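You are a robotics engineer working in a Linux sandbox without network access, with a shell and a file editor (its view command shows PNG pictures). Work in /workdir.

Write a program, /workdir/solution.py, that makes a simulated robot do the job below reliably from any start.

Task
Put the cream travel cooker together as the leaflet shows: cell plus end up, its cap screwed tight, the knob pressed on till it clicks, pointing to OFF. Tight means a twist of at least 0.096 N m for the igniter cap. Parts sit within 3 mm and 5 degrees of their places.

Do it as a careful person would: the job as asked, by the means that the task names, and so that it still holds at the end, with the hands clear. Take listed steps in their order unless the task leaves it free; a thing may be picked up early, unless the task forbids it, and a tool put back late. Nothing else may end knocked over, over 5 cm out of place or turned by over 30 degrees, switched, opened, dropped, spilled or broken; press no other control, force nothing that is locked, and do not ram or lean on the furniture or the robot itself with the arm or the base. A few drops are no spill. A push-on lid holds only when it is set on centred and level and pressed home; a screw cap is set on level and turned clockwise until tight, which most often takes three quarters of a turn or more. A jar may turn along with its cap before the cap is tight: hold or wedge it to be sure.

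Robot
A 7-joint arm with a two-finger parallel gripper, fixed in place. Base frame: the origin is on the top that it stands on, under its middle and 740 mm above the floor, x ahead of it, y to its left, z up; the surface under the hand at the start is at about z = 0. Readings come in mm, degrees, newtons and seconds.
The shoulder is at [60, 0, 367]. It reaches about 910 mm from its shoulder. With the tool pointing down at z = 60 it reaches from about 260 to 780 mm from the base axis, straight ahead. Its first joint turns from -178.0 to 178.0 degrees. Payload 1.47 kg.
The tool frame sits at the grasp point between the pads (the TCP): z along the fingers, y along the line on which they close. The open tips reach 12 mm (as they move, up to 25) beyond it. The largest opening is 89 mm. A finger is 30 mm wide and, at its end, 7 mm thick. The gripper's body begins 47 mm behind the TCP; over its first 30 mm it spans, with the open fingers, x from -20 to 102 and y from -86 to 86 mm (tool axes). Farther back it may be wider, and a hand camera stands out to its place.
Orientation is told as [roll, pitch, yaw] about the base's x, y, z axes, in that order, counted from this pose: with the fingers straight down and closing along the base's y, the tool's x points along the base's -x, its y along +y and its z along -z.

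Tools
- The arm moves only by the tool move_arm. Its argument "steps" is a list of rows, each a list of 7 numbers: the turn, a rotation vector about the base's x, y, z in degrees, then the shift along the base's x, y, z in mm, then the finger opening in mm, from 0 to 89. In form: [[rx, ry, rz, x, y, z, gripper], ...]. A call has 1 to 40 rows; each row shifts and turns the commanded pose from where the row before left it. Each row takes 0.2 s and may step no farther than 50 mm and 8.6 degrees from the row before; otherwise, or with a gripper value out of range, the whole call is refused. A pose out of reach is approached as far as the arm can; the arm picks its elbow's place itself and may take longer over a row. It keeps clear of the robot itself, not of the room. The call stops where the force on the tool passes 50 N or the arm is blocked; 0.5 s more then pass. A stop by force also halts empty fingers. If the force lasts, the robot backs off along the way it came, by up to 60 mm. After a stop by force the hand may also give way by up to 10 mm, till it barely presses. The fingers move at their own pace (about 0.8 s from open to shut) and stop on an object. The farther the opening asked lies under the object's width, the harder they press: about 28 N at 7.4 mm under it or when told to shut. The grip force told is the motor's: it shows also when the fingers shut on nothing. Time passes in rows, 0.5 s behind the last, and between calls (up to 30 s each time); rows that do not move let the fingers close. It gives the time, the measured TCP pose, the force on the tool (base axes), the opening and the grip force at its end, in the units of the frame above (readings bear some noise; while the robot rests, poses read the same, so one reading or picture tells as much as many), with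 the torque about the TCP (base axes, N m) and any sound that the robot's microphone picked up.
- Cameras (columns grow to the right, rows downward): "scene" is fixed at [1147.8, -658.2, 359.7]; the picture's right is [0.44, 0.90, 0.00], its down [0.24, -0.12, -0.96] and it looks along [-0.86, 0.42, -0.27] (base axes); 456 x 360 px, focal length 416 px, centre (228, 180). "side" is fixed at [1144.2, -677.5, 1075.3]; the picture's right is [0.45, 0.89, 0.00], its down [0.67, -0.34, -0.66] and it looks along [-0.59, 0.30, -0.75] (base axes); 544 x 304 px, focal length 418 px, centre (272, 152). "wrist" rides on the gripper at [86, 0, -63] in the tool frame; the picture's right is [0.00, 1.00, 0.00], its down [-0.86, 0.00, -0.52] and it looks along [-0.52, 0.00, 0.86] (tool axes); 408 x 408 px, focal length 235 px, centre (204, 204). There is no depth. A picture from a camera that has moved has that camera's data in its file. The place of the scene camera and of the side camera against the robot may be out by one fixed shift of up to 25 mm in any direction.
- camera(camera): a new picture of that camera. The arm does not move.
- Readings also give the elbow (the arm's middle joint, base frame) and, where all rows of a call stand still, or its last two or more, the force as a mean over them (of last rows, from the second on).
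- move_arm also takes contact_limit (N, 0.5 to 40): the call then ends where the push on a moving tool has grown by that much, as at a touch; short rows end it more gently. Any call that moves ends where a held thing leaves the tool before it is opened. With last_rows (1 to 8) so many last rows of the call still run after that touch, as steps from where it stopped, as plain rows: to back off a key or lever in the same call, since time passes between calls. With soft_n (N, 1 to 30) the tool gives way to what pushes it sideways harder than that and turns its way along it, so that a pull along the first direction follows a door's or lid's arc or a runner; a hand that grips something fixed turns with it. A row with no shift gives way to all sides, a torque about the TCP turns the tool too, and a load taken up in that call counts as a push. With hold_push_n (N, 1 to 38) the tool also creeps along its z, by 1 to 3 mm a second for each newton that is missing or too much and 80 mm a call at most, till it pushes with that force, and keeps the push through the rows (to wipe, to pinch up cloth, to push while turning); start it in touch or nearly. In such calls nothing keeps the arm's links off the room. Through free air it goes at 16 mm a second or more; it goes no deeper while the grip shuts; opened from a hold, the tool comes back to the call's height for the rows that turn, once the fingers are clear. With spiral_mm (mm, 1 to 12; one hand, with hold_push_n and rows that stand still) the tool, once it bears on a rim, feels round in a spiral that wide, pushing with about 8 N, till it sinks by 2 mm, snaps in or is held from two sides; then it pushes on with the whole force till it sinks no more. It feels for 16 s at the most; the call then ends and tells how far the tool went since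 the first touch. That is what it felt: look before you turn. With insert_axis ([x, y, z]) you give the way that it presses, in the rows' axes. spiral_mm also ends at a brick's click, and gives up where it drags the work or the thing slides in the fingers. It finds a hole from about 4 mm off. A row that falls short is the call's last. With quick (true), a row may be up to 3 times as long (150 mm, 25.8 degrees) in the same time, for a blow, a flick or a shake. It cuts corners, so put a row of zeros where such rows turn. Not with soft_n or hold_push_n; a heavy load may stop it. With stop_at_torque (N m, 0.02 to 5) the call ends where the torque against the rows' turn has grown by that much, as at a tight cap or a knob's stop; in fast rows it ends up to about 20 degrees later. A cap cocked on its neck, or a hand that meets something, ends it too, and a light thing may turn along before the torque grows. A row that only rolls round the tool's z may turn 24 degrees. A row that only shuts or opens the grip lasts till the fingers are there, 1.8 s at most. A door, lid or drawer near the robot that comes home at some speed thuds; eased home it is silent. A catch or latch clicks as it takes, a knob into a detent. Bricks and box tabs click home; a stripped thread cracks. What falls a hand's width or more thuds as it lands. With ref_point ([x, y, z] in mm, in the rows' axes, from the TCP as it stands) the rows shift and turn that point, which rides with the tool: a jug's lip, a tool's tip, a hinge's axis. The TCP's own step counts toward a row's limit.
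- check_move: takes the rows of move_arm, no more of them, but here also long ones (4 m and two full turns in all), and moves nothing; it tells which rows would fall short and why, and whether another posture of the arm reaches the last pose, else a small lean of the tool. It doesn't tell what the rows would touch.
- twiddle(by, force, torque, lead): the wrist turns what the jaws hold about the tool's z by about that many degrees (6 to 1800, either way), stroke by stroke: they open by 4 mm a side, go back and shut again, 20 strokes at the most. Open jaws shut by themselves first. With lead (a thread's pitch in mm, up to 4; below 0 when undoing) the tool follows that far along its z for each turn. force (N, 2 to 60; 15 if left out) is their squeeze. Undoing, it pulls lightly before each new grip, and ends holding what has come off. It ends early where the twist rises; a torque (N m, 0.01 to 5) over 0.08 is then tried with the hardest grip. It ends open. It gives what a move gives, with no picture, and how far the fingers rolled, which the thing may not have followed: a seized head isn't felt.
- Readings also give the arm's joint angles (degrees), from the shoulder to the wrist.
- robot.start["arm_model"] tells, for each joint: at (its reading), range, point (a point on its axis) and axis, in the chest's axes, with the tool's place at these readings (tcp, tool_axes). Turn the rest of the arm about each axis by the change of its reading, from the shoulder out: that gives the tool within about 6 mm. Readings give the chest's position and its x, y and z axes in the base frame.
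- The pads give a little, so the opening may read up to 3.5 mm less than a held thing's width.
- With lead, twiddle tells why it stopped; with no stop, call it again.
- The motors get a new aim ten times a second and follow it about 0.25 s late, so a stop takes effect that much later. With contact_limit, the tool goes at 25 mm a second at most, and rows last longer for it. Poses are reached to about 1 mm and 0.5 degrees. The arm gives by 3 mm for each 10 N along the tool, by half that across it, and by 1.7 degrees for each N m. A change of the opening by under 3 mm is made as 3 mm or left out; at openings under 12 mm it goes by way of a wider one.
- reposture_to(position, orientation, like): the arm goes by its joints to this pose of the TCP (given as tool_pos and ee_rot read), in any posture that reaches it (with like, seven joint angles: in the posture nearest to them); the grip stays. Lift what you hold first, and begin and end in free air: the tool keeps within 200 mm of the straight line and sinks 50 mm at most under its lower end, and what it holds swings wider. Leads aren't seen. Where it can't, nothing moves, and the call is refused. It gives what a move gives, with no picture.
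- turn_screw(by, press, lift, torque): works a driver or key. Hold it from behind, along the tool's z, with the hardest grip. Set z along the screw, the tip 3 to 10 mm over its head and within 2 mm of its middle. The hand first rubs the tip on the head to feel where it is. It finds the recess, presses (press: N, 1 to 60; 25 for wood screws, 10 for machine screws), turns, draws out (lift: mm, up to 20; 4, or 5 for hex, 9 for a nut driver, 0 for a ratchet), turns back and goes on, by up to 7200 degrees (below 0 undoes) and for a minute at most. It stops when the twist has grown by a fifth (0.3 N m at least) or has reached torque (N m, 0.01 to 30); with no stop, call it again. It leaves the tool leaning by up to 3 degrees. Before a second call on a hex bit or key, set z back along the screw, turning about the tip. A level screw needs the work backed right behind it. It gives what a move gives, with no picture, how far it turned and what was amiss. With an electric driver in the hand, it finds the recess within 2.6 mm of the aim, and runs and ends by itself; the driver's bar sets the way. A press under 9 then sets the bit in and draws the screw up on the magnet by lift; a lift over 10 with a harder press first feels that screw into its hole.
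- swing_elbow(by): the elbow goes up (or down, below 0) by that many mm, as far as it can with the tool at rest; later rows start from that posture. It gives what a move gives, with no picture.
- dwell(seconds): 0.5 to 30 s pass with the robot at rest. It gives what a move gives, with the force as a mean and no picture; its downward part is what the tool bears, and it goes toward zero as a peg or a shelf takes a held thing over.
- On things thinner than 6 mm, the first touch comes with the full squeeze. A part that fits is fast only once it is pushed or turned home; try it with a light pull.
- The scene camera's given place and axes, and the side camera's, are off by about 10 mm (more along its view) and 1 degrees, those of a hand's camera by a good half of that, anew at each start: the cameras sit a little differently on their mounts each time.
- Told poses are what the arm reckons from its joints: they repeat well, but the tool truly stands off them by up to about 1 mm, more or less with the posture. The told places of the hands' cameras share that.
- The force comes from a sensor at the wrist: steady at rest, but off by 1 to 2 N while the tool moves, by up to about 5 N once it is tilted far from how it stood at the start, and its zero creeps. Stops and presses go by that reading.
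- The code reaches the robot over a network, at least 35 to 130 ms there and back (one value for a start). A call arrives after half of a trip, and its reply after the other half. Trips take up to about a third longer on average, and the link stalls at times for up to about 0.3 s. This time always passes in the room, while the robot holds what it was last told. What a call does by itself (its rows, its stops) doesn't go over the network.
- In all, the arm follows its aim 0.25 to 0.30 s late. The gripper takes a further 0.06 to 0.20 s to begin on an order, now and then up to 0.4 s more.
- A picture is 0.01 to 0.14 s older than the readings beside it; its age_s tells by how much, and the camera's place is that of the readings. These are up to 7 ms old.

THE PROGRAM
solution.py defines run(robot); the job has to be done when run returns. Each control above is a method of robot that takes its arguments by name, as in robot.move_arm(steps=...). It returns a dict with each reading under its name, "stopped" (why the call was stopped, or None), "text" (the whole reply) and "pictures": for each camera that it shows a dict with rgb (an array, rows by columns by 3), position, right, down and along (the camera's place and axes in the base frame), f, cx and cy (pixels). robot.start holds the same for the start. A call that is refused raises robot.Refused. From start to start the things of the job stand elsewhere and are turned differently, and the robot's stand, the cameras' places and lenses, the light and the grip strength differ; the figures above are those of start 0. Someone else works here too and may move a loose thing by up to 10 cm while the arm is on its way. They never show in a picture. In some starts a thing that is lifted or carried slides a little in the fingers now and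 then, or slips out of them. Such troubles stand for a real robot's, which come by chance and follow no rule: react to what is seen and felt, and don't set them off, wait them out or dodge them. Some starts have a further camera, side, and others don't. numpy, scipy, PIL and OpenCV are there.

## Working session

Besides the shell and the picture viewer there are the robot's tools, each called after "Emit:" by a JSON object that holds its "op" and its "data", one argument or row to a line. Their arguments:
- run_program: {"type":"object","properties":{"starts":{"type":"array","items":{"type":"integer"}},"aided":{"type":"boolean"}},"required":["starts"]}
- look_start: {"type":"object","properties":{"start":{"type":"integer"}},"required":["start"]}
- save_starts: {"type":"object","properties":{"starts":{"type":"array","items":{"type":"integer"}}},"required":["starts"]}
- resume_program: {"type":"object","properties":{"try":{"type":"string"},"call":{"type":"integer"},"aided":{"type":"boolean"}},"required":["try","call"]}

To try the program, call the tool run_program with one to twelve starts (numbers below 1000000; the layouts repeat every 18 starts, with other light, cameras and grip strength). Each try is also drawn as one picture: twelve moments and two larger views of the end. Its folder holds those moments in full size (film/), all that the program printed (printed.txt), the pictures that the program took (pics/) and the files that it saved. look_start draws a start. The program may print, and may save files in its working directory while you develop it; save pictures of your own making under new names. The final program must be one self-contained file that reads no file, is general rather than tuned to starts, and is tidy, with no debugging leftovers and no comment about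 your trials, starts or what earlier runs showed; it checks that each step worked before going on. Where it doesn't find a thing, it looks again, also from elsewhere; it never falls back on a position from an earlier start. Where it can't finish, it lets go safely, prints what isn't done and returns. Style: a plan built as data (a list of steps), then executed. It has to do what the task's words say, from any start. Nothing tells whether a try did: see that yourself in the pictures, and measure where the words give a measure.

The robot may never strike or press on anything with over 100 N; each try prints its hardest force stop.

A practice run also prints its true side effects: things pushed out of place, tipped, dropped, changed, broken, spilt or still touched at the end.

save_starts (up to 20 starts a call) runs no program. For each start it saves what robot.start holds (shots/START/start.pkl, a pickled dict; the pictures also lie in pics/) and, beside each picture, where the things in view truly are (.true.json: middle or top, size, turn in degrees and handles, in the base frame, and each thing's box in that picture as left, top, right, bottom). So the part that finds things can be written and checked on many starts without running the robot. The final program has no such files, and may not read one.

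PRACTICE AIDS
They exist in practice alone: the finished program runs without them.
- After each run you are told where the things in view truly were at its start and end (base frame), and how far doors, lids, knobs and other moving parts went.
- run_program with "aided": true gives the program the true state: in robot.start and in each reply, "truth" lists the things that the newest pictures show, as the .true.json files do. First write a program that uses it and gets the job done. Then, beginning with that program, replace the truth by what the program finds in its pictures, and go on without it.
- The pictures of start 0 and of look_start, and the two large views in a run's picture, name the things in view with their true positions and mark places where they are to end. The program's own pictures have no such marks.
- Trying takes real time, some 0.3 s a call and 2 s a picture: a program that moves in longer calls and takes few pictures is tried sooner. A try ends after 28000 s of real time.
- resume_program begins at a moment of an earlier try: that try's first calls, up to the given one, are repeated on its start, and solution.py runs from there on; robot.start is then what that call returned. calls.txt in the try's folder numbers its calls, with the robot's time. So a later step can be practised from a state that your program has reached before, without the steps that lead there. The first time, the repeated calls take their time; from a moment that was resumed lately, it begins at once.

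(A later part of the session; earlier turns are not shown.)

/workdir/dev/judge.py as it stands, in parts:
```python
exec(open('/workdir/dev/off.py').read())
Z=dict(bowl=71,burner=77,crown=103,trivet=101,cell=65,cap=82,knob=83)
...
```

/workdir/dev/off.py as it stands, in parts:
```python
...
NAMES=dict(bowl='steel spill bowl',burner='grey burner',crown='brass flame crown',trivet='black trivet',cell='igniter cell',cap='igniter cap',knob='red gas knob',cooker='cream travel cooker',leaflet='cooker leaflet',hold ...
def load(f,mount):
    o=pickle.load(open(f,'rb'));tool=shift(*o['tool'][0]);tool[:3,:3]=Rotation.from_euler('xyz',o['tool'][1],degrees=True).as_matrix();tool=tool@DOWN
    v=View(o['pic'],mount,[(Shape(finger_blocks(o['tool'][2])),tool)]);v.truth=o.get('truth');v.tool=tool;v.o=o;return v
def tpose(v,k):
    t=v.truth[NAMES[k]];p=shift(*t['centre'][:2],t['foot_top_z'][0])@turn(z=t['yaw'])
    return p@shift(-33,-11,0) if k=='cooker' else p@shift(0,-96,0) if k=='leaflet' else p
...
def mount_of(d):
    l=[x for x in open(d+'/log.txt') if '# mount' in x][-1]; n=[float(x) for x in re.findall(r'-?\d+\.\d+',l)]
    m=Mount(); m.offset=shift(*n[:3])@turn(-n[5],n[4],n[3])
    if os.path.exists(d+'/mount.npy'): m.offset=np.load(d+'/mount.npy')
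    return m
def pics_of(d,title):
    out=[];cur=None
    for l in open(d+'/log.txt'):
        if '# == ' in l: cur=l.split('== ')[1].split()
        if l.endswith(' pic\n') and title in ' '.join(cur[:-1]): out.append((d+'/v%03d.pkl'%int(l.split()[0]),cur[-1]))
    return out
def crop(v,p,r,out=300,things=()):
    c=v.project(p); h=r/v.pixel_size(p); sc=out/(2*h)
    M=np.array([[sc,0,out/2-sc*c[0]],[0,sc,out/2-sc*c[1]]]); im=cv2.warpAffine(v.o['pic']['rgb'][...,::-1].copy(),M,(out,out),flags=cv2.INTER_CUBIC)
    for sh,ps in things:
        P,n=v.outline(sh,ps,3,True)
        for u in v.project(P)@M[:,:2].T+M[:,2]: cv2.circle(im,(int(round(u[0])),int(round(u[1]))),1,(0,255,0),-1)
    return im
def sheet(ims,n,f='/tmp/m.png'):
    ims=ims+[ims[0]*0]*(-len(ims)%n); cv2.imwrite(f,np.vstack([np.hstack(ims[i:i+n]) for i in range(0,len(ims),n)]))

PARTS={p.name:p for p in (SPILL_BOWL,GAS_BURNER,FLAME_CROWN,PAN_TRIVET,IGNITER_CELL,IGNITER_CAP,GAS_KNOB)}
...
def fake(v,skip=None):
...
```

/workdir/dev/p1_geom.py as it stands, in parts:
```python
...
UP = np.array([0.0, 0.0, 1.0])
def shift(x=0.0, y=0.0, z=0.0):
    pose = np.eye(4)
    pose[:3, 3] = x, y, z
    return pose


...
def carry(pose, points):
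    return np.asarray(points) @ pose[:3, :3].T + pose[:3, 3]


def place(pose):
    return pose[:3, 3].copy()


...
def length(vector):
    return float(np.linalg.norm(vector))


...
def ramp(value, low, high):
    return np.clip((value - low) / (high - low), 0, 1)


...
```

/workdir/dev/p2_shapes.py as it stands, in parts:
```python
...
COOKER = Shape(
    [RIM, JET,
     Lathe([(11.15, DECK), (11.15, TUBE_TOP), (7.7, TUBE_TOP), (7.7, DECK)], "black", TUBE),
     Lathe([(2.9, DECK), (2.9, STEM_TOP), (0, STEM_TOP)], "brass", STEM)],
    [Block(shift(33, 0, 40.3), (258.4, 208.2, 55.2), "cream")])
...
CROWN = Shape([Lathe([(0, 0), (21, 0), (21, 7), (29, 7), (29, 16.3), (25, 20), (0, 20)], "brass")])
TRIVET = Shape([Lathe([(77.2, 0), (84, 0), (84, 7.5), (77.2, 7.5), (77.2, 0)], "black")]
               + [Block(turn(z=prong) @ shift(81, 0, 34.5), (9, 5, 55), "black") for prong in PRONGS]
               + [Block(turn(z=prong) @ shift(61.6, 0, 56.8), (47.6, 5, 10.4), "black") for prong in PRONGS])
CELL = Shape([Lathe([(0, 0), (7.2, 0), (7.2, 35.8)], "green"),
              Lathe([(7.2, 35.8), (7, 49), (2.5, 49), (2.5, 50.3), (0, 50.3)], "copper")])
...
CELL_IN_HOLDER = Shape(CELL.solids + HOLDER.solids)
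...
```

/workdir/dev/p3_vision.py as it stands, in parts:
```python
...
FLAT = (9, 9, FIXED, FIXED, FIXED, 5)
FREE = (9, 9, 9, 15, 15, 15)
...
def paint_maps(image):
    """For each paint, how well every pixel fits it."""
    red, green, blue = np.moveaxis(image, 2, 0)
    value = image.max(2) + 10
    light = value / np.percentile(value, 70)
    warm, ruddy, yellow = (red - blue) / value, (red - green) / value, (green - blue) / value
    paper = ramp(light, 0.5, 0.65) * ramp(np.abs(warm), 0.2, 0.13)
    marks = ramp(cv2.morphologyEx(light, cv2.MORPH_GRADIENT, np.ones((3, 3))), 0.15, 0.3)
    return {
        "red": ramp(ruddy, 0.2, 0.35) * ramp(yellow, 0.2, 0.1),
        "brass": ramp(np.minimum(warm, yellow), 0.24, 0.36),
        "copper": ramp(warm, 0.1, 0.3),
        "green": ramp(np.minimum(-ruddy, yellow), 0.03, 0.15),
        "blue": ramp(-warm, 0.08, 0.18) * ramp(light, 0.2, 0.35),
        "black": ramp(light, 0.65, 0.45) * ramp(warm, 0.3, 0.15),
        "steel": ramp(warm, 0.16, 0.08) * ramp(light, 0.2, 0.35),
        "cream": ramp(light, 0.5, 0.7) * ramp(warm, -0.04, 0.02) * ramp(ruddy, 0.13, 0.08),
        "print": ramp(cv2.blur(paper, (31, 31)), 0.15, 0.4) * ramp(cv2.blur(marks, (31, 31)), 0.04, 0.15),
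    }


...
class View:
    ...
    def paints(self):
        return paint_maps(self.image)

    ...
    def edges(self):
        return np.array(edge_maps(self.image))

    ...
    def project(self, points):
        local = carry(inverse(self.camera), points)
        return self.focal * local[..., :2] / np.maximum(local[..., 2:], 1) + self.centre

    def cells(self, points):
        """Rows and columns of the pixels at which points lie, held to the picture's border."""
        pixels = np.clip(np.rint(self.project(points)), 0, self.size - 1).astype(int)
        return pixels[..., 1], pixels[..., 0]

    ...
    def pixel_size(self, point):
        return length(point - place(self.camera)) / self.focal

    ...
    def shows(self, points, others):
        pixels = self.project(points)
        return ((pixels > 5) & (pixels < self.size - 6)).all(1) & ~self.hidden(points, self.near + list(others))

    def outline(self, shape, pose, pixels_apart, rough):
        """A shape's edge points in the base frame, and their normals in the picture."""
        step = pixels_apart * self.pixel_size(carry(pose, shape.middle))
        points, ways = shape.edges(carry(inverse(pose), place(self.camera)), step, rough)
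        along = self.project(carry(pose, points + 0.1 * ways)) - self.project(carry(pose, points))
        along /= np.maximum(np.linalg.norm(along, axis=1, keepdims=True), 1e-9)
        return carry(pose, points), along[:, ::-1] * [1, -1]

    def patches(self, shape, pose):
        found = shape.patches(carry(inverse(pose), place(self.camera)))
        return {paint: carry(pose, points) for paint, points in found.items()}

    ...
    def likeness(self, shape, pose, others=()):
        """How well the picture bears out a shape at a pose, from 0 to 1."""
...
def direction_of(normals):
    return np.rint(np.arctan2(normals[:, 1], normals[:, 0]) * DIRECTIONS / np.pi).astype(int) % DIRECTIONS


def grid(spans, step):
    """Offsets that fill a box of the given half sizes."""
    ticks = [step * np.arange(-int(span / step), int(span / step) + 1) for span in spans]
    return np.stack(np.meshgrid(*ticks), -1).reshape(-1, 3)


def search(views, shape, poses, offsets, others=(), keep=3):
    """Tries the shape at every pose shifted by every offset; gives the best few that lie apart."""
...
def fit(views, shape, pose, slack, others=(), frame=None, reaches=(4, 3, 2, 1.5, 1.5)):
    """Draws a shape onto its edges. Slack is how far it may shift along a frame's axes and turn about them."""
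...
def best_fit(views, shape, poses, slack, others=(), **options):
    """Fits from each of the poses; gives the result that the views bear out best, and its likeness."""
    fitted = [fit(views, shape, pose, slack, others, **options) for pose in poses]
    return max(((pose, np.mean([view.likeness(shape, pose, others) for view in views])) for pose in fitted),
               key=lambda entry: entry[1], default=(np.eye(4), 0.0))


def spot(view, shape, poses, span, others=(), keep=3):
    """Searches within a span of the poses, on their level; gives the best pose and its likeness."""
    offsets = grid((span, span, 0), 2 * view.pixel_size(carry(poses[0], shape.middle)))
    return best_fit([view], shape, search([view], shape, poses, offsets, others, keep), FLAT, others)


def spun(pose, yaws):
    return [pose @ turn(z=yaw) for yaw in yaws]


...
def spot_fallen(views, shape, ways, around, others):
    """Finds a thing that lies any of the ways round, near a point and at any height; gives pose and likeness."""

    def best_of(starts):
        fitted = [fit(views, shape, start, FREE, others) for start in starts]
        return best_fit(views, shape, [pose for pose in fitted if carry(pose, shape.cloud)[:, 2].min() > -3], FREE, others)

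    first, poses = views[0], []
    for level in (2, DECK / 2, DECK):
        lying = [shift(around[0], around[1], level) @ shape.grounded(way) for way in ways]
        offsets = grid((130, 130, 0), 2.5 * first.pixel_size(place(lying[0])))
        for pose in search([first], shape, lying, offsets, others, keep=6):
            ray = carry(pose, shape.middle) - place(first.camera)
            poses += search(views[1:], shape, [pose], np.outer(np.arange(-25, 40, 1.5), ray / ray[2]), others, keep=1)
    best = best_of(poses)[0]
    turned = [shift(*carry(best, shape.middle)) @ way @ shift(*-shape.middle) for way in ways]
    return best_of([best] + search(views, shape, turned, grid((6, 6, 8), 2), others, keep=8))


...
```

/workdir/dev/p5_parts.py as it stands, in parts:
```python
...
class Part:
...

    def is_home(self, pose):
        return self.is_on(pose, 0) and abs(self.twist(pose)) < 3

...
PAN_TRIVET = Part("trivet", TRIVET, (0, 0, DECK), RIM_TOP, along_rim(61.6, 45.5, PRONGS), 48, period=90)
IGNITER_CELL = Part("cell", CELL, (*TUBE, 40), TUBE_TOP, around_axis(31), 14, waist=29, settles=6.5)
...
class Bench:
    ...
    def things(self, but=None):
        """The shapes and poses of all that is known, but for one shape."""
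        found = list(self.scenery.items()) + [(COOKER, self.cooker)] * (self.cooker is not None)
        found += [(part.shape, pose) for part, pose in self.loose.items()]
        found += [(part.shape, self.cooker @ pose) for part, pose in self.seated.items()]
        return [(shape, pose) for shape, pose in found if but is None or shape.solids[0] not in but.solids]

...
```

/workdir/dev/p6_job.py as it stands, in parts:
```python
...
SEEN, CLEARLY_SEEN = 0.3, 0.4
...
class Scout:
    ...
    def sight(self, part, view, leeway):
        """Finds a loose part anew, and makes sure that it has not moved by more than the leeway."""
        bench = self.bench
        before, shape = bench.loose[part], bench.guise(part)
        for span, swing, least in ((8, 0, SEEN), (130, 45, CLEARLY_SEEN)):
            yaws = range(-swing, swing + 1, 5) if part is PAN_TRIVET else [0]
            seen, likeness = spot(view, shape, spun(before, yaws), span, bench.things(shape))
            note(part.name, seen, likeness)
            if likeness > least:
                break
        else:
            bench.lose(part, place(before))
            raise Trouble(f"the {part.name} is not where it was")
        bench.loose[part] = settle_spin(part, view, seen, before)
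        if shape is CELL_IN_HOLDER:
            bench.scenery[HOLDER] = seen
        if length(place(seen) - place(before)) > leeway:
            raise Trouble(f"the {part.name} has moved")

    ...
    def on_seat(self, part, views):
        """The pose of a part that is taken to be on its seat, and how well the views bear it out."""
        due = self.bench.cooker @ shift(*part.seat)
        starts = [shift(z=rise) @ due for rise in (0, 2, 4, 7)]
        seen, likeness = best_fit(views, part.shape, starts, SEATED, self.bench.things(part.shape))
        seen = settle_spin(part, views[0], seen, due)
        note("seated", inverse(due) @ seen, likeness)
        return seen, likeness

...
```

```bash
cd /workdir; cat > /tmp/a.py <<'E'
exec(open('/workdir/dev/off.py').read())
ims=[]
for s in (3,6,9,11,12,13):
    d='runs/015_start%d'%s; m=mount_of(d)
    for f,a in pics_of(d,'cell'):
        if a!='inspect': continue
        v=load(f,m); j=fake(v,'cell'); c=fit([v],COOKER,j.bench.cooker,FLAT,j.bench.things(COOKER)); j.bench.cooker=c
        seen,l=j.on_seat(IGNITER_CELL,[v]); others=j.bench.things(CELL)
        P,n=v.outline(CELL,seen,3,True); sh=v.shows(P,others); e=v.edges[(direction_of(n[sh]),*v.cells(P[sh]))]
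        pa={p:(v.paints[p][v.cells(q[v.shows(q,others)])]) for p,q in v.patches(CELL,seen).items()}
        print(s,f[-8:],round(l,2),len(P),sh.sum(),e.mean().round(2),{k:(len(x),x.mean().round(2) if len(x) else 0) for k,x in pa.items()})
        ims.append(crop(v,carry(seen,45*UP),25,240))
sheet(ims,5)
E
python3 /tmp/a.py
```

```text
3 v142.pkl 0.2 100 63 0.48 {'green': (1, np.float32(0.0)), 'copper': (69, np.float32(0.42))}
3 v144.pkl 0.56 71 35 0.62 {'green': (0, 0), 'copper': (75, np.float32(0.89))}
3 v146.pkl 0.63 71 46 0.68 {'green': (0, 0), 'copper': (73, np.float32(0.92))}
3 v148.pkl 0.12 71 40 0.36 {'green': (1, np.float32(0.0)), 'copper': (70, np.float32(0.32))}
6 v143.pkl 0.64 98 46 0.71 {'green': (2, np.float32(0.74)), 'copper': (71, np.float32(0.9))}
9 v161.pkl 0.64 103 49 0.66 {'green': (2, np.float32(0.0)), 'copper': (81, np.float32(0.96))}
11 v142.pkl 0.59 104 70 0.63 {'green': (4, np.float32(0.0)), 'copper': (75, np.float32(0.93))}
12 v141.pkl 0.6 97 46 0.63 {'green': (1, np.float32(0.0)), 'copper': (72, np.float32(0.94))}
13 v162.pkl 0.7 104 56 0.72 {'green': (2, np.float32(0.01)), 'copper': (81, np.float32(0.97))}
```

View /tmp/m.png

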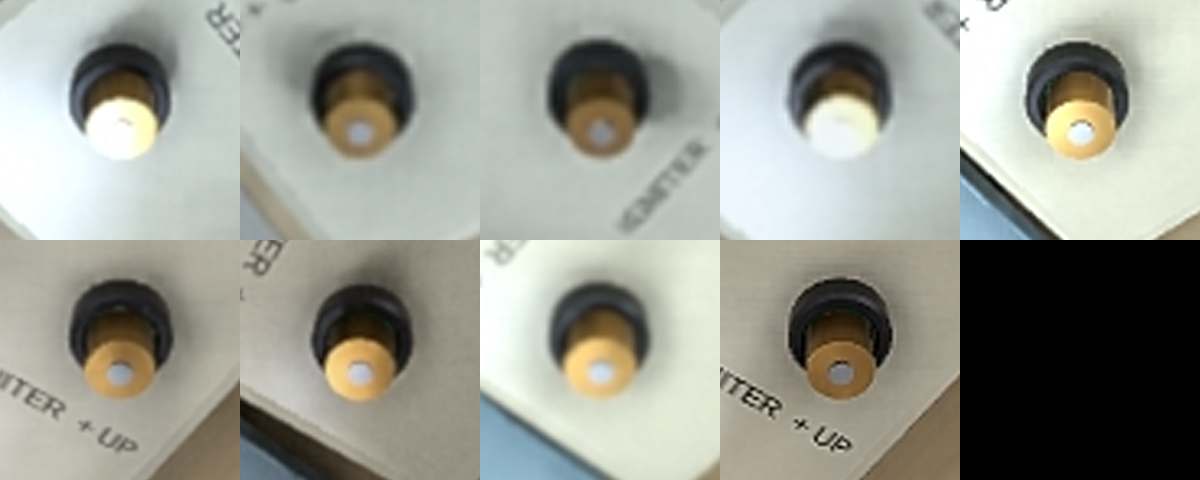

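```bash
cd /workdir; for d in runs/014_* runs/015_*; do python3 - $d <<'E'
import sys,re
cur=None;out=[];act=''
for l in open(sys.argv[1]+'/log.txt'):
    if '# == ' in l: w=l.split('== ')[1].split(); act=w[-1]
    m=re.search(r'# (bowl|burner|crown|trivet|cell|cap|knob|hold|tray|leaflet) .*?zax \[.*?\] ([\d.]+)',l)
    if m and float(m.group(2))<0.5: out.append('%s:%s %s'%(m.group(1),act,m.group(2)))
print(sys.argv[1][5:],', '.join(out))
E
done
```

```text
014_start0 leaflet:survey 0.38, bowl:pick 0.10, hold:pick 0.47, hold:seat 0.47, hold:pick 0.32
014_start3 leaflet:survey 0.29, trivet:survey 0.37, crown:survey 0.32, cell:survey 0.44, crown:pick 0.44
014_start4 leaflet:survey 0.40, trivet:survey 0.47, tray:survey 0.47, cell:pick 0.40, cell:pick 0.48, hold:pick 0.29, cell:inspect 0.27
014_start5 trivet:survey 0.47, hold:pick 0.46, hold:pick 0.22, cell:inspect 0.26, knob:pick 0.00, hold:seat 0.45, hold:seat 0.43
014_start6 
014_start7 leaflet:survey 0.38, trivet:survey 0.39, tray:survey 0.43, hold:pick 0.43, cell:pick 0.46, hold:pick 0.23, cell:inspect 0.32
014_start8 leaflet:survey 0.45, trivet:survey 0.46, tray:survey 0.46, hold:pick 0.34, cell:inspect 0.35
014_start9 trivet:survey 0.39, cell:survey 0.47, burner:pick 0.48, hold:pick 0.44
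015_start11 leaflet:survey 0.25, trivet:survey 0.39, hold:pick 0.49, cell:pick 0.38, cell:pick 0.44
015_start12 leaflet:survey 0.38, trivet:survey 0.27, cell:survey 0.46, cell:pick 0.45, hold:pick 0.36, hold:seat 0.45, hold:seat 0.44
015_start13 leaflet:survey 0.41, trivet:survey 0.45, hold:seat 0.45, hold:pick 0.45, cell:pick 0.44
015_start3 leaflet:survey 0.29, trivet:survey 0.35, crown:survey 0.34, cell:survey 0.38, knob:survey 0.49, crown:pick 0.47, crown:pick 0.49, cell:pick 0.34, cell:pick 0.41, cell:pick 0.46, hold:pick 0.48, hold:seat 0.47, cell:inspect 0.20, cell:inspect 0.42, hold:seat 0.36, hold:seat 0.37
015_start6 trivet:survey 0.42, hold:pick 0.47
015_start9 trivet:survey 0.40, cell:survey 0.46, trivet:locate 0.49, trivet:pick 0.46, trivet:pick 0.48, cell:pick 0.39, cell:pick 0.46, hold:pick 0.33, knob:pick 0.00
```

```bash
cd /workdir; cat >> dev/off.py <<'E'
def why(v,shape,pose,others,r,out=300):
    P,n=v.outline(shape,pose,3,True); sh=v.shows(P,others); e=v.edges[(direction_of(n[sh]),*v.cells(P[sh]))]
    pa={p:(v.paints[p][v.cells(q[v.shows(q,others)])]) for p,q in v.patches(shape,pose).items()}
    txt='%.2f n%d/%d e%.2f '%(v.likeness(shape,pose,others),sh.sum(),len(P),e.mean() if len(e) else 0)+' '.join('%s:%d:%.2f'%(k,len(x),x.mean() if len(x) else 0) for k,x in pa.items())
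    p=carry(pose,shape.middle); im=crop(v,p,r,out); c=v.project(p); sc=out/(2*r/v.pixel_size(p))
    for u,w in zip((v.project(P[sh])-c)*sc+out/2,e): cv2.circle(im,(int(round(u[0])),int(round(u[1]))),1,(0,int(255*w),int(255*(1-w))),-1)
    return txt,im
E
cat > /tmp/a.py <<'E'
exec(open('/workdir/dev/off.py').read())
ims=[]
for s in (3,9,11,12,13):
    d='runs/015_start%d'%s; m=mount_of(d)
    for f,a in pics_of(d,'cell')[:3]:
        v=load(f,m); j=fake(v); others=j.bench.things(CELL_IN_HOLDER)
        seen,l=spot(v,CELL_IN_HOLDER,[tpose(v,'cell')],8,others)
        t,im=why(v,CELL_IN_HOLDER,seen,others,35,280); print(s,f[-8:],t); ims.append(im)
sheet(ims,5)
E
python3 /tmp/a.py
```

```text
3 v120.pkl 0.37 n174/174 e0.62 green:30:0.65 copper:71:0.37 black:48:0.77
3 v122.pkl 0.46 n205/205 e0.69 green:27:0.67 copper:71:0.56 black:44:0.79
3 v125.pkl 0.53 n261/261 e0.74 green:26:0.56 copper:71:0.65 black:40:0.92
9 v138.pkl 0.42 n176/176 e0.64 green:32:0.76 copper:73:0.44 black:46:0.79
9 v140.pkl 0.50 n208/208 e0.70 green:29:0.68 copper:73:0.60 black:39:0.85
9 v143.pkl 0.57 n271/271 e0.77 green:28:0.63 copper:73:0.72 black:38:0.87
11 v119.pkl 0.41 n180/180 e0.60 green:35:0.89 copper:75:0.34 black:47:0.82
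11 v121.pkl 0.47 n219/219 e0.68 green:34:0.81 copper:75:0.44 black:43:0.82
11 v124.pkl 0.54 n279/279 e0.75 green:31:0.62 copper:75:0.71 black:38:0.85
12 v120.pkl 0.48 n170/170 e0.64 green:30:0.97 copper:71:0.53 black:50:0.76
12 v122.pkl 0.51 n201/201 e0.67 green:30:0.92 copper:71:0.58 black:47:0.79
12 v125.pkl 0.58 n251/251 e0.77 green:26:0.79 copper:71:0.63 black:41:0.85
13 v139.pkl 0.47 n180/180 e0.66 green:34:0.88 copper:75:0.44 black:47:0.83
13 v141.pkl 0.59 n213/213 e0.75 green:32:0.91 copper:75:0.55 black:42:0.89
13 v144.pkl 0.66 n274/274 e0.81 green:31:0.73 copper:75:0.78 black:38:0.93
```

View /tmp/m.png

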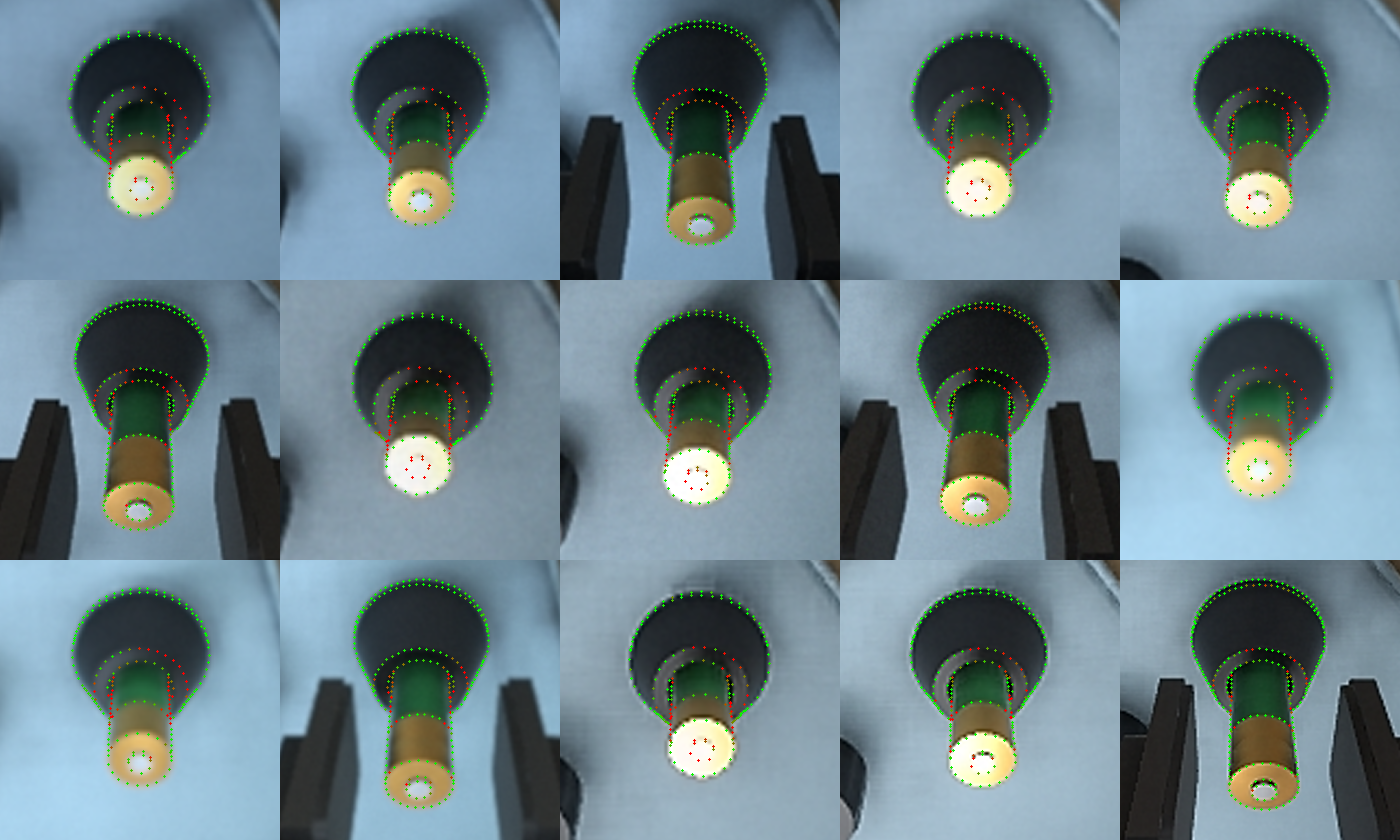

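```bash
cd /workdir; python3 - <<'E'
import json,glob,collections
c=collections.defaultdict(collections.Counter)
for f in glob.glob('shots/*/pics/*.true.json'):
    o=json.load(open(f)); o=o['things'] if isinstance(o,dict) and 'things' in o else o
    for t in o: c[t['name']][(t.get('tilt'),tuple(t['foot_top_z']))]+=1
for k,v in c.items(): print(k,dict(v))
E
cat > /tmp/a.py <<'E'
exec(open('/workdir/dev/off.py').read())
ims=[]
for s,n,idx in ((3,'crown',None),(3,'knob',None),(12,'trivet',None),(9,'burner',None)):
    d='runs/015_start%d'%s; m=mount_of(d); p=PARTS[n]
    for f,a in pics_of(d,'find the parts')[-1 if n!='trivet' else 0:]+pics_of(d,n)[:3]:
        v=load(f,m)
        if NAMES[n] not in v.truth or 'second draining tray' not in v.truth: continue
        j=fake(v); others=j.bench.things(p.shape)
        seen,l=spot(v,p.shape,[tpose(v,n)],8,others)
        if l==0: continue
        t,im=why(v,p.shape,seen,others,p.shape.radius*1.3,280); print(s,n,f[-8:],t); ims.append(im)
sheet(ims,5)
E
python3 /tmp/a.py
```

```text
cream travel cooker {(0, (0.0, 84.0)): 105}
steel spill bowl {(0, (4.0, 38.0)): 105}
grey burner {(0, (4.0, 50.0)): 105}
brass flame crown {(0, (4.0, 24.0)): 105}
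black trivet {(0, (4.0, 66.0)): 105}
igniter cell {(0, (8.0, 58.0)): 105}
igniter cap {(0, (4.0, 28.0)): 105}
red gas knob {(0, (4.0, 27.0)): 105}
cell holder {(0, (4.0, 26.0)): 87}
second draining tray {(0, (0.0, 11.0)): 75}
cooker leaflet {(0, (0.0, 265.0)): 66}
first draining tray {(0, (0.0, 11.0)): 12}
3 crown v025.pkl 0.41 n95/95 e0.87 brass:57:0.47
3 crown v073.pkl 0.32 n170/170 e0.89 brass:57:0.36
3 crown v075.pkl 0.33 n210/210 e0.88 brass:57:0.37
3 crown v078.pkl 0.71 n251/251 e0.88 brass:50:0.81
3 knob v025.pkl 0.42 n93/93 e0.76 red:53:0.55
3 knob v180.pkl 0.58 n157/157 e0.79 red:58:0.74
3 knob v182.pkl 0.55 n191/191 e0.72 red:60:0.77
3 knob v185.pkl 0.56 n232/232 e0.74 red:57:0.76
12 trivet v021.pkl 0.42 n285/285 e0.74 black:58:0.56
12 trivet v023.pkl 0.45 n247/249 e0.77 black:52:0.58
12 trivet v096.pkl 0.68 n733/733 e0.78 black:59:0.87
12 trivet v098.pkl 0.75 n828/881 e0.80 black:54:0.94
12 trivet v101.pkl 0.77 n741/1082 e0.78 black:40:0.98
9 burner v025.pkl 0.63 n136/136 e0.71 steel:35:0.89
9 burner v050.pkl 0.65 n242/242 e0.70 steel:33:0.94
9 burner v052.pkl 0.59 n305/305 e0.68 steel:32:0.87
9 burner v055.pkl 0.62 n382/382 e0.64 steel:27:0.97
```

View /tmp/m.png

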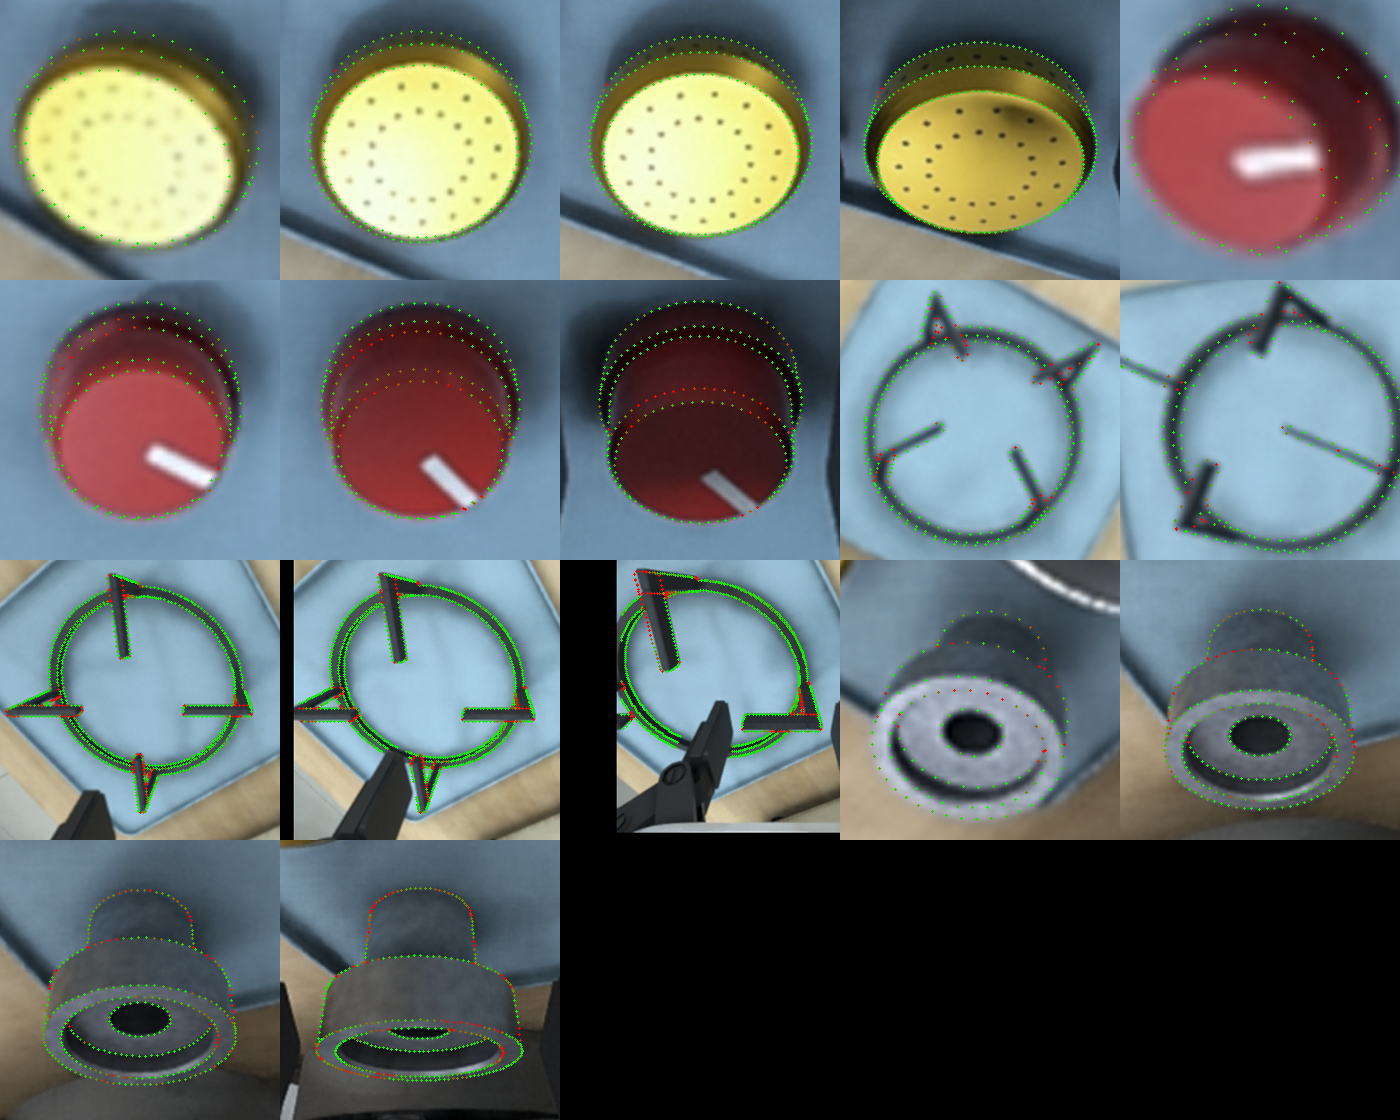

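```bash
cd /workdir; sed -n 186,240p runs/015_start9/log.txt | cut -c1-260; echo; sed -n 194,215p runs/015_start13/log.txt | cut -c1-300
```

```text
   # grasp [353.7 -680.7 75.5] yaw -37.0 zax [11.9 -9.0] 7.56 32.31 15.00 15.00 0.00
94 t176 12x[21 -29 -252 -5] g89  -> [334.4 -665.3 167.2] [0.1 15.1 142.7] F[0.1 0.1 -0.5] T[-0.04 0.00 -0.01] gap 88.8/0 q [9 72 -34] el509 
95 pic
   # trivet [319.9 -733.7 4.0] yaw 8.0 zax [0.0 0.0] 0.79   ERR [-0.1 -1.7 -0.0] yaw -0.0 true tilt 0
   # grasp [352.3 -680.9 75.5] yaw -37.0 zax [11.9 -9.0] 7.52 32.40 15.00 15.00 0.00
96 t178 4x[0 8 -8 -43] g89  -> [341.5 -673.2 123.1] [0.1 15.1 142.7] F[0.1 0.2 -0.5] T[-0.04 0.01 -0.01] gap 88.4/0 q [8 67 -34] el478 
97 pic
   # trivet [320.0 -733.6 4.0] yaw 8.0 zax [0.0 0.0] 0.76   ERR [-0.0 -1.6 -0.0] yaw 0.0 true tilt 0
98 t180 3x[0 0 0 0] g66  -> [341.5 -673.1 123.2] [0.1 15.1 142.7] F[0.4 0.3 -0.5] T[-0.07 0.05 -0.01] gap 65.7/0 q [8 67 -34] el478 
99 t183 13x[0 10 -8 -48] g66 {'contact_limit': 5} -> [351.8 -680.4 75.0] [0.0 15.0 143.2] F[0.0 0.2 -0.5] T[-0.06 0.00 -0.01] gap 65.7/0 q [8 60 -35] el436 
100 pic
   # trivet [319.5 -733.8 4.0] yaw 8.7 zax [0.0 0.0] 0.71   ERR [-0.5 -1.8 -0.0] yaw 0.7 true tilt 0
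101 t185 3x[0 0 0 0] g0  -> [351.5 -680.8 75.3] [0.0 15.0 143.2] F[0.0 0.7 -0.2] T[-0.13 -0.07 0.00] gap 49.7/28 q [8 60 -35] el436 
102 pic
   # hold [-12.6 63.3 70.4] yaw -46.5 zax [15.0 -0.0] 
   # trivet [318.5 -735.1 4.0] yaw 8.8 zax [0.0 0.0]    ERR [-0.5 -1.1 0.0] yaw 0.8 true tilt 0
103 t187 10x[0 0 0 35] g0 {'contact_limit': 9} -> [351.7 -681.5 99.3] [0.1 15.2 143.3] F[0.2 0.1 -0.5] T[-0.04 0.03 -0.02] gap 35.6/1 q [8 61 -35] el450 !! stopped in row 6: the held thing left the tool; the commanded pose is now the measured one
   # TROUBLE the trivet did not come up with the hand
104 t188 3x[0 0 0 0] g0  -> [351.7 -681.4 99.2] [0.1 15.1 143.3] F[0.2 0.2 -0.8] T[-0.06 0.01 -0.01] gap 0.0/22 q [8 61 -35] el450 
105 t189 3x[0 0 0 0] g14  -> [351.6 -681.4 99.1] [0.1 15.1 143.3] F[0.1 0.4 -0.8] T[-0.08 0.00 -0.02] gap 14.0/0 q [8 61 -35] el450 
106 t192 10x[0 -0 0 40] g14 {'contact_limit': 12} -> [352.0 -681.4 139.0] [0.1 15.1 143.3] F[0.2 0.1 -0.7] T[-0.03 0.00 -0.01] gap 14.0/0 q [8 62 -34] el471 
   # == set the trivet on the deck locate
107 t196 18x[-110 -95 2 84] g89  -> [257.0 -679.1 224.6] [-19.5 3.7 28.7] F[0.4 0.1 -0.6] T[-0.05 0.05 -0.03] gap 88.8/0 q [-20 85 64] el555 
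108 pic
109 t202 24x[150 74 26 -1] g89  -> [330.9 -653.4 224.1] [19.6 3.1 -170.1] F[0.3 0.3 -0.6] T[-0.07 0.05 -0.03] gap 88.8/0 q [10 85 -69] el559 
110 pic
111 t205 13x[-75 -27 -42 11] g89  -> [304.3 -695.2 235.2] [0.1 20.0 109.5] F[0.2 0.2 -0.6] T[-0.07 0.03 -0.02] gap 88.8/0 q [-6 74 -3] el538 
112 pic
   # seated [-0.6 -1.0 1.9] yaw -0.7 zax [0.1 1.2] 0.00
   # trivet [319.0 -735.5 4.5] yaw -167.9 zax [-0.7 -0.6] 0.49 tilt 0.89 0.48 0.49 0.51   ERR [-0.4 -1.8 0.5] yaw 4.1 true tilt 0
   # == set the trivet on the deck stand_up
   # == set the trivet on the deck pick
   # grasp [346.6 -681.2 76.9] yaw -33.1 zax [13.2 -7.5] 7.73 37.52 15.31 15.00 0.00
113 t237 8x[38 20 27 -66] g89  -> [325.2 -668.7 168.8] [-1.0 15.4 146.8] F[0.3 0.2 -0.4] T[-0.04 0.04 -0.01] gap 88.8/0 q [10 70 -41] el505 
114 pic
   # trivet [318.6 -735.0 4.5] yaw -167.7 zax [-0.7 -0.6] 0.46   ERR [-0.8 -1.3 0.5] yaw 4.3 true tilt 0
   # grasp [346.0 -680.7 76.9] yaw -33.0 zax [13.3 -7.5] 7.67 37.70 15.31 15.00 0.00
115 t239 4x[0 10 -5 -43] g89  -> [334.3 -674.1 125.6] [-1.0 15.4 146.8] F[0.2 0.3 -0.3] T[-0.06 0.02 -0.01] gap 88.8/0 q [10 66 -41] el477 
116 pic
   # trivet [318.9 -735.4 4.5] yaw -167.6 zax [-0.7 -0.6] 0.48   ERR [-0.5 -1.7 0.5] yaw 4.4 true tilt 0
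117 t241 3x[0 0 0 0] g66  -> [334.3 -674.0 125.4] [-1.0 15.4 147.3] F[0.1 0.1 -0.4] T[-0.03 0.01 -0.01] gap 66.0/0 q [10 66 -41] el476 
118 t244 13x[1 11 -7 -49] g66 {'contact_limit': 5} -> [345.3 -680.9 76.9] [-1.0 15.4 147.8] F[0.5 -0.2 -0.3] T[0.01 0.07 0.00] gap 66.0/0 q [9 59 -42] el434 
119 pic
   # trivet [318.6 -735.8 4.5] yaw -169.2 zax [-0.7 -0.5] 0.65   ERR [-0.8 -2.0 0.5] yaw 2.8 true tilt 0
120 t246 3x[0 0 0 0] g0  -> [345.3 -681.0 77.1] [-1.1 15.4 147.8] F[0.2 0.1 -0.4] T[-0.12 0.06 -0.02] gap 49.7/28 q [10 59 -42] el434 
121 pic
   # hold [-13.2 64.3 70.4] yaw 136.0 zax [15.1 -0.2] 
   # trivet [317.1 -737.6 4.5] yaw -169.0 zax [-0.7 -0.5]    ERR [-1.3 -1.9 0.5] yaw 3.0 true tilt 0
122 t248 10x[0 0 0 35] g0 {'contact_limit': 9} -> [344.7 -680.6 112.2] [-1.2 15.2 147.8] F[0.4 -0.2 -3.2] T[0.16 -0.02 -0.01] gap 49.7/27 q [9 60 -41] el455 
123 pic
   # hold [-13.3 64.3 70.6] yaw 136.8 zax [15.1 -0.6] 0.63
   # trivet [316.3 -737.0 39.3] yaw -169.8 zax [-0.4 -0.4]    ERR [-0.9 -1.2 0.3] yaw 2.2 true tilt 0
   # == set the trivet on the deck seat
124 t251 8x[0 0 0 105] g0  -> [345.5 -680.3 217.2] [-0.8 15.2 147.9] F[0.2 0.0 -3.3] T[0.13 -0.05 -0.01] gap 49.7/28 q [9 59 -40] el498 
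125 t255 14x[-14 58 315 -0] g0  -> [403.4 -366.0 217.7] [-0.7 15.2 134.5] F[0.6 -0.2 -3.0] T[0.14 -0.01 -0.02] gap 49.7/27 q [6 134 -2] el652 

   # trivet [289.5 -695.0 4.0] yaw 23.7 zax [0.0 0.0] 0.78   ERR [-1.5 -1.0 0.0] yaw -0.3 true tilt 0
99 t185 3x[0 0 0 0] g66  -> [311.4 -636.8 122.1] [0.1 0.0 159.4] F[0.1 -0.1 -0.1] T[0.01 0.02 0.01] gap 65.9/0 q [20 63 -39] el474 
100 t188 12x[-0 0 -0 -49] g66 {'contact_limit': 5} -> [311.8 -636.8 73.1] [0.1 0.0 158.9] F[0.0 -0.2 0.1] T[0.03 0.00 0.02] gap 65.9/0 q [18 62 -38] el449 
101 pic
   # trivet [289.5 -694.6 4.0] yaw 23.0 zax [0.0 0.0] 0.75   ERR [-1.5 -0.6 0.0] yaw -1.0 true tilt 0
102 t191 3x[0 0 0 0] g0  -> [311.8 -636.8 73.4] [0.0 0.0 158.9] F[-0.1 0.1 0.0] T[-0.04 0.01 -0.02] gap 49.7/28 q [18 62 -38] el449 
103 pic
   # hold [-0.2 62.8 69.4] yaw -44.1 zax [0.0 -0.0] 
   # trivet [289.0 -695.3 4.0] yaw 23.0 zax [0.0 0.0]    ERR [-2.0 -0.3 0.0] yaw -1.0 true tilt 0
104 t193 10x[0 0 0 35] g0 {'contact_limit': 9} -> [311.4 -636.9 109.1] [0.2 0.2 158.8] F[-0.1 -0.4 0.0] T[0.06 -0.01 0.01] gap 19.1/2 q [21 64 -38] el468 !! stopped in row 10: the held thing left the tool; the commanded pose is now the measured one
   # TROUBLE the trivet did not come up with the hand
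105 t194 3x[0 0 0 0] g0  -> [311.7 -637.0 109.1] [0.1 0.2 158.9] F[-0.2 -0.4 -0.1] T[0.06 -0.03 0.01] gap 0.0/20 q [21 63 -38] el467 
106 t196 3x[0 0 0 0] g14  -> [311.8 -636.9 109.1] [0.1 0.2 158.9] F[-0.1 -0.4 -0.1] T[0.06 -0.01 0.01] gap 14.0/0 q [21 63 -38] el467 
107 t199 11x[0 0 0 40] g14 {'contact_limit': 12} -> [311.6 -637.2 148.7] [0.1 0.2 158.9] F[0.1 0.0 -0.1] T[0.01 0.01 0.01] gap 14.0/0 q [21 63 -38] el485 
   # == set the trivet on the deck locate
108 t204 20x[-130 -71 -39 84] g89  -> [240.6 -675.6 233.5] [-9.7 1.7 28.1] F[-0.1 0.0 0.1] T[0.00 -0.01 0.01] gap 88.9/0 q [-3 72 75] el543 
109 pic
110 t209 24x[158 75 25 -0] g89  -> [315.4 -650.9 233.3] [9.9 1.7 -172.0] F[0.1 0.0 -0.1] T[0.00 0.01 -0.01] gap 88.9/0 q [27 72 -64] el535 
111 pic
112 t212 13x[-77 -40 -4 2] g89  -> [276.1 -654.7 235.5] [0.1 20.2 108.2] F[-0.3 -0.2 0.2] T[0.04 -0.04 0.00] gap 88.9/0 q [12 91 7] el577 
113 pic
   # seated [0.2 -1.4 3.2] yaw 0.9 zax [-1.0 1.0] 0.05
```

```bash
cd /workdir; cp -r dev /tmp/dev_bak3; python3 - <<'E'
import re
def sub(f,a,b,n=1):
    s=open(f).read(); assert s.count(a)>=1,(f,a); assert n==0 or s.count(a)==n,(f,a,s.count(a)); open(f,'w').write(s.replace(a,b))
f='dev/p3_vision.py'
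sub(f,'''    paper = ramp(light, 0.5, 0.65)''','''    glare = 0.75 * ramp(np.minimum(red, green), 215, 240)
    paper = ramp(light, 0.5, 0.65)''')
sub(f,'''ramp(np.minimum(warm, yellow), 0.24, 0.36),''','''np.maximum(ramp(np.minimum(warm, yellow), 0.24, 0.36), glare),''')
sub(f,'''"copper": ramp(warm, 0.1, 0.3),''','''"copper": np.maximum(ramp(warm, 0.1, 0.3), glare),''')
sub(f,'''    return best_of([best] + search(views, shape, turned, grid((6, 6, 8), 2), others, keep=8))
''','''    best = best_of([best] + search(views, shape, turned, grid((6, 6, 8), 2), others, keep=8))[0]
    return best_of(spun(best, range(-6, 7, 3)))
''')
sub(f,'''        fitted = [fit(views, shape, start, FREE, others) for start in starts]
        return best_fit(views, shape, [pose for pose in fitted if carry(pose, shape.cloud)[:, 2].min() > -3], FREE, others)
''','''        fitted = [fit(views, shape, start, FREE, others) for start in starts]
        above_table = [pose for pose in fitted if carry(pose, shape.cloud)[:, 2].min() > -3]
        return best_fit(views, shape, above_table, FREE, others)
''')
f='dev/p5_parts.py'
sub(f,'''    def is_home(self, pose):''','''    def spins(self, pose, swing):
        """The poses within a swing about its axis whose outlines differ."""
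        return spun(pose, range(-swing, swing + 1, 3) if self.shape is TRIVET else [0])

    def is_home(self, pose):''')
f='dev/p6_job.py'
sub(f,'''        for span, swing, least in ((8, 0, SEEN), (130, 45, CLEARLY_SEEN)):
            yaws = range(-swing, swing + 1, 5) if part is PAN_TRIVET else [0]
            seen, likeness = spot(view, shape, spun(before, yaws), span, bench.things(shape))
''','''        for span, swing, least in ((8, 6, SEEN), (130, 45, CLEARLY_SEEN)):
            seen, likeness = spot(view, shape, part.spins(before, swing), span, bench.things(shape))
''')
sub(f,'''        starts = [shift(z=rise) @ due for rise in (0, 2, 4, 7)]
''','''        starts = [shift(z=rise) @ pose for rise, pose in product((0, 2, 4, 7), part.spins(due, 3))]
''')
E
cat > /tmp/a.py <<'E'
exec(open('/workdir/dev/off.py').read())
for d in sorted(glob.glob('runs/015_*')+glob.glob('runs/014_*')):
    m=mount_of(d); out=[]
    for n,sh in (('cell',CELL_IN_HOLDER),('crown',CROWN)):
      for f,a in pics_of(d,'find the parts')[-1:]+pics_of(d,n)[:3]:
        v=load(f,m)
        if NAMES[n] not in v.truth or 'second draining tray' not in v.truth: continue
        j=fake(v); others=j.bench.things(sh)
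        seen,l=spot(v,sh,[tpose(v,n)],130,others); out.append('%s %.2f e%.0f'%(n,l,length(place(seen)-place(tpose(v,n)))))
    print(d,out)
E
python3 /tmp/a.py
```

```text
runs/014_start0 ['cell 0.53 e1', 'cell 0.56 e1', 'cell 0.60 e1', 'cell 0.66 e1', 'crown 0.84 e1', 'crown 0.60 e2', 'crown 0.67 e1', 'crown 0.68 e2']
runs/014_start3 ['cell 0.41 e2', 'crown 0.48 e1', 'crown 0.49 e1', 'crown 0.45 e0', 'crown 0.69 e1']
runs/014_start4 ['cell 0.53 e1', 'cell 0.49 e1', 'cell 0.58 e0', 'cell 0.64 e0', 'crown 0.68 e0', 'crown 0.63 e0', 'crown 0.64 e0', 'crown 0.73 e0']
runs/014_start5 ['cell 0.57 e2', 'cell 0.58 e2', 'cell 0.62 e2', 'cell 0.66 e2', 'crown 0.73 e1', 'crown 0.71 e2', 'crown 0.68 e1', 'crown 0.72 e1']
runs/014_start6 ['cell 0.59 e2', 'crown 0.67 e1']
runs/014_start7 ['cell 0.54 e2', 'cell 0.49 e2', 'cell 0.57 e2', 'cell 0.59 e2', 'crown 0.60 e2', 'crown 0.61 e2', 'crown 0.56 e2', 'crown 0.60 e2']
runs/014_start8 ['cell 0.57 e0', 'cell 0.59 e0', 'cell 0.63 e0', 'cell 0.67 e1', 'crown 0.65 e1', 'crown 0.73 e1', 'crown 0.67 e1', 'crown 0.68 e1']
runs/014_start9 ['cell 0.47 e1', 'crown 0.63 e1', 'crown 0.65 e1', 'crown 0.68 e1', 'crown 0.69 e1']
runs/015_start11 ['cell 0.56 e2', 'cell 0.46 e2', 'cell 0.51 e2', 'cell 0.54 e2', 'crown 0.68 e2', 'crown 0.64 e2', 'crown 0.66 e1', 'crown 0.74 e1']
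runs/015_start12 ['cell 0.49 e2', 'cell 0.50 e1', 'cell 0.51 e2', 'cell 0.58 e1', 'crown 0.64 e1', 'crown 0.63 e1', 'crown 0.61 e1', 'crown 0.72 e1']
runs/015_start13 ['cell 0.57 e1', 'cell 0.52 e1', 'cell 0.63 e1', 'cell 0.66 e1', 'crown 0.68 e2', 'crown 0.70 e1', 'crown 0.72 e1', 'crown 0.63 e1']
runs/015_start3 ['cell 0.36 e2', 'cell 0.37 e2', 'cell 0.46 e1', 'cell 0.53 e2', 'crown 0.50 e1', 'crown 0.44 e0', 'crown 0.47 e0', 'crown 0.71 e0']
runs/015_start6 ['cell 0.54 e2', 'cell 0.56 e2', 'cell 0.60 e1', 'cell 0.63 e2', 'crown 0.73 e1', 'crown 0.60 e1', 'crown 0.60 e1', 'crown 0.69 e1']
runs/015_start9 ['cell 0.47 e1', 'cell 0.46 e1', 'cell 0.52 e1', 'cell 0.57 e2', 'crown 0.69 e1', 'crown 0.68 e1', 'crown 0.65 e1', 'crown 0.69 e1']
```

```bash
cd /workdir; cat > /tmp/a.py <<'E'
exec(open('/workdir/dev/off.py').read())
for d in sorted(glob.glob('runs/015_*')+glob.glob('runs/014_*')):
    m=mount_of(d); out=[]
    for f,a in pics_of(d,'cell')[:1]+pics_of(d,'cell')[-1:]:
        v=load(f,m); p=carry(tpose(v,'cell'),np.array([[4,0,49],[0,4,49],[-4,0,49],[0,-4,49]]))
        print(d,a,v.image[v.cells(p)].mean(0).round(),v.image.max((0,1)).round(),np.percentile(v.image.max(2),70).round())
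E
python3 /tmp/a.py
```

```text
runs/014_start0 pick [126. 102.  64.] [252. 250. 255.] 179.0
runs/014_start0 inspect [125. 105.  71.] [233. 242. 242.] 177.0
runs/014_start4 pick [255. 254. 243.] [255. 255. 255.] 223.0
runs/014_start4 inspect [245. 234. 176.] [254. 255. 255.] 172.0
runs/014_start5 pick [248. 240. 177.] [255. 255. 254.] 202.0
runs/014_start5 inspect [243. 228. 166.] [255. 255. 253.] 181.0
runs/014_start7 pick [244. 237. 212.] [254. 246. 238.] 189.0
runs/014_start7 inspect [241. 226. 172.] [255. 255. 255.] 199.0
runs/014_start8 pick [253. 239. 162.] [255. 255. 253.] 195.0
runs/014_start8 inspect [252. 223. 157.] [255. 255. 255.] 176.0
runs/015_start11 pick [245. 244. 226.] [248. 245. 244.] 165.0
runs/015_start11 inspect [199. 165. 114.] [247. 218. 210.] 148.0
runs/015_start12 pick [249. 228. 164.] [255. 255. 255.] 224.0
runs/015_start12 inspect [232. 201. 140.] [255. 255. 255.] 217.0
runs/015_start13 pick [254. 248. 228.] [255. 253. 247.] 183.0
runs/015_start13 inspect [131. 101.  63.] [219. 216. 211.] 148.0
runs/015_start3 pick [222. 215. 171.] [227. 233. 232.] 156.0
runs/015_start3 inspect [239. 244. 229.] [243. 248. 253.] 160.0
runs/015_start6 pick [195. 169. 118.] [255. 254. 255.] 197.0
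runs/015_start6 inspect [239. 224. 158.] [255. 255. 255.] 219.0
runs/015_start9 pick [251. 244. 214.] [255. 250. 243.] 181.0
runs/015_start9 inspect [175. 140.  89.] [255. 255. 255.] 163.0
```

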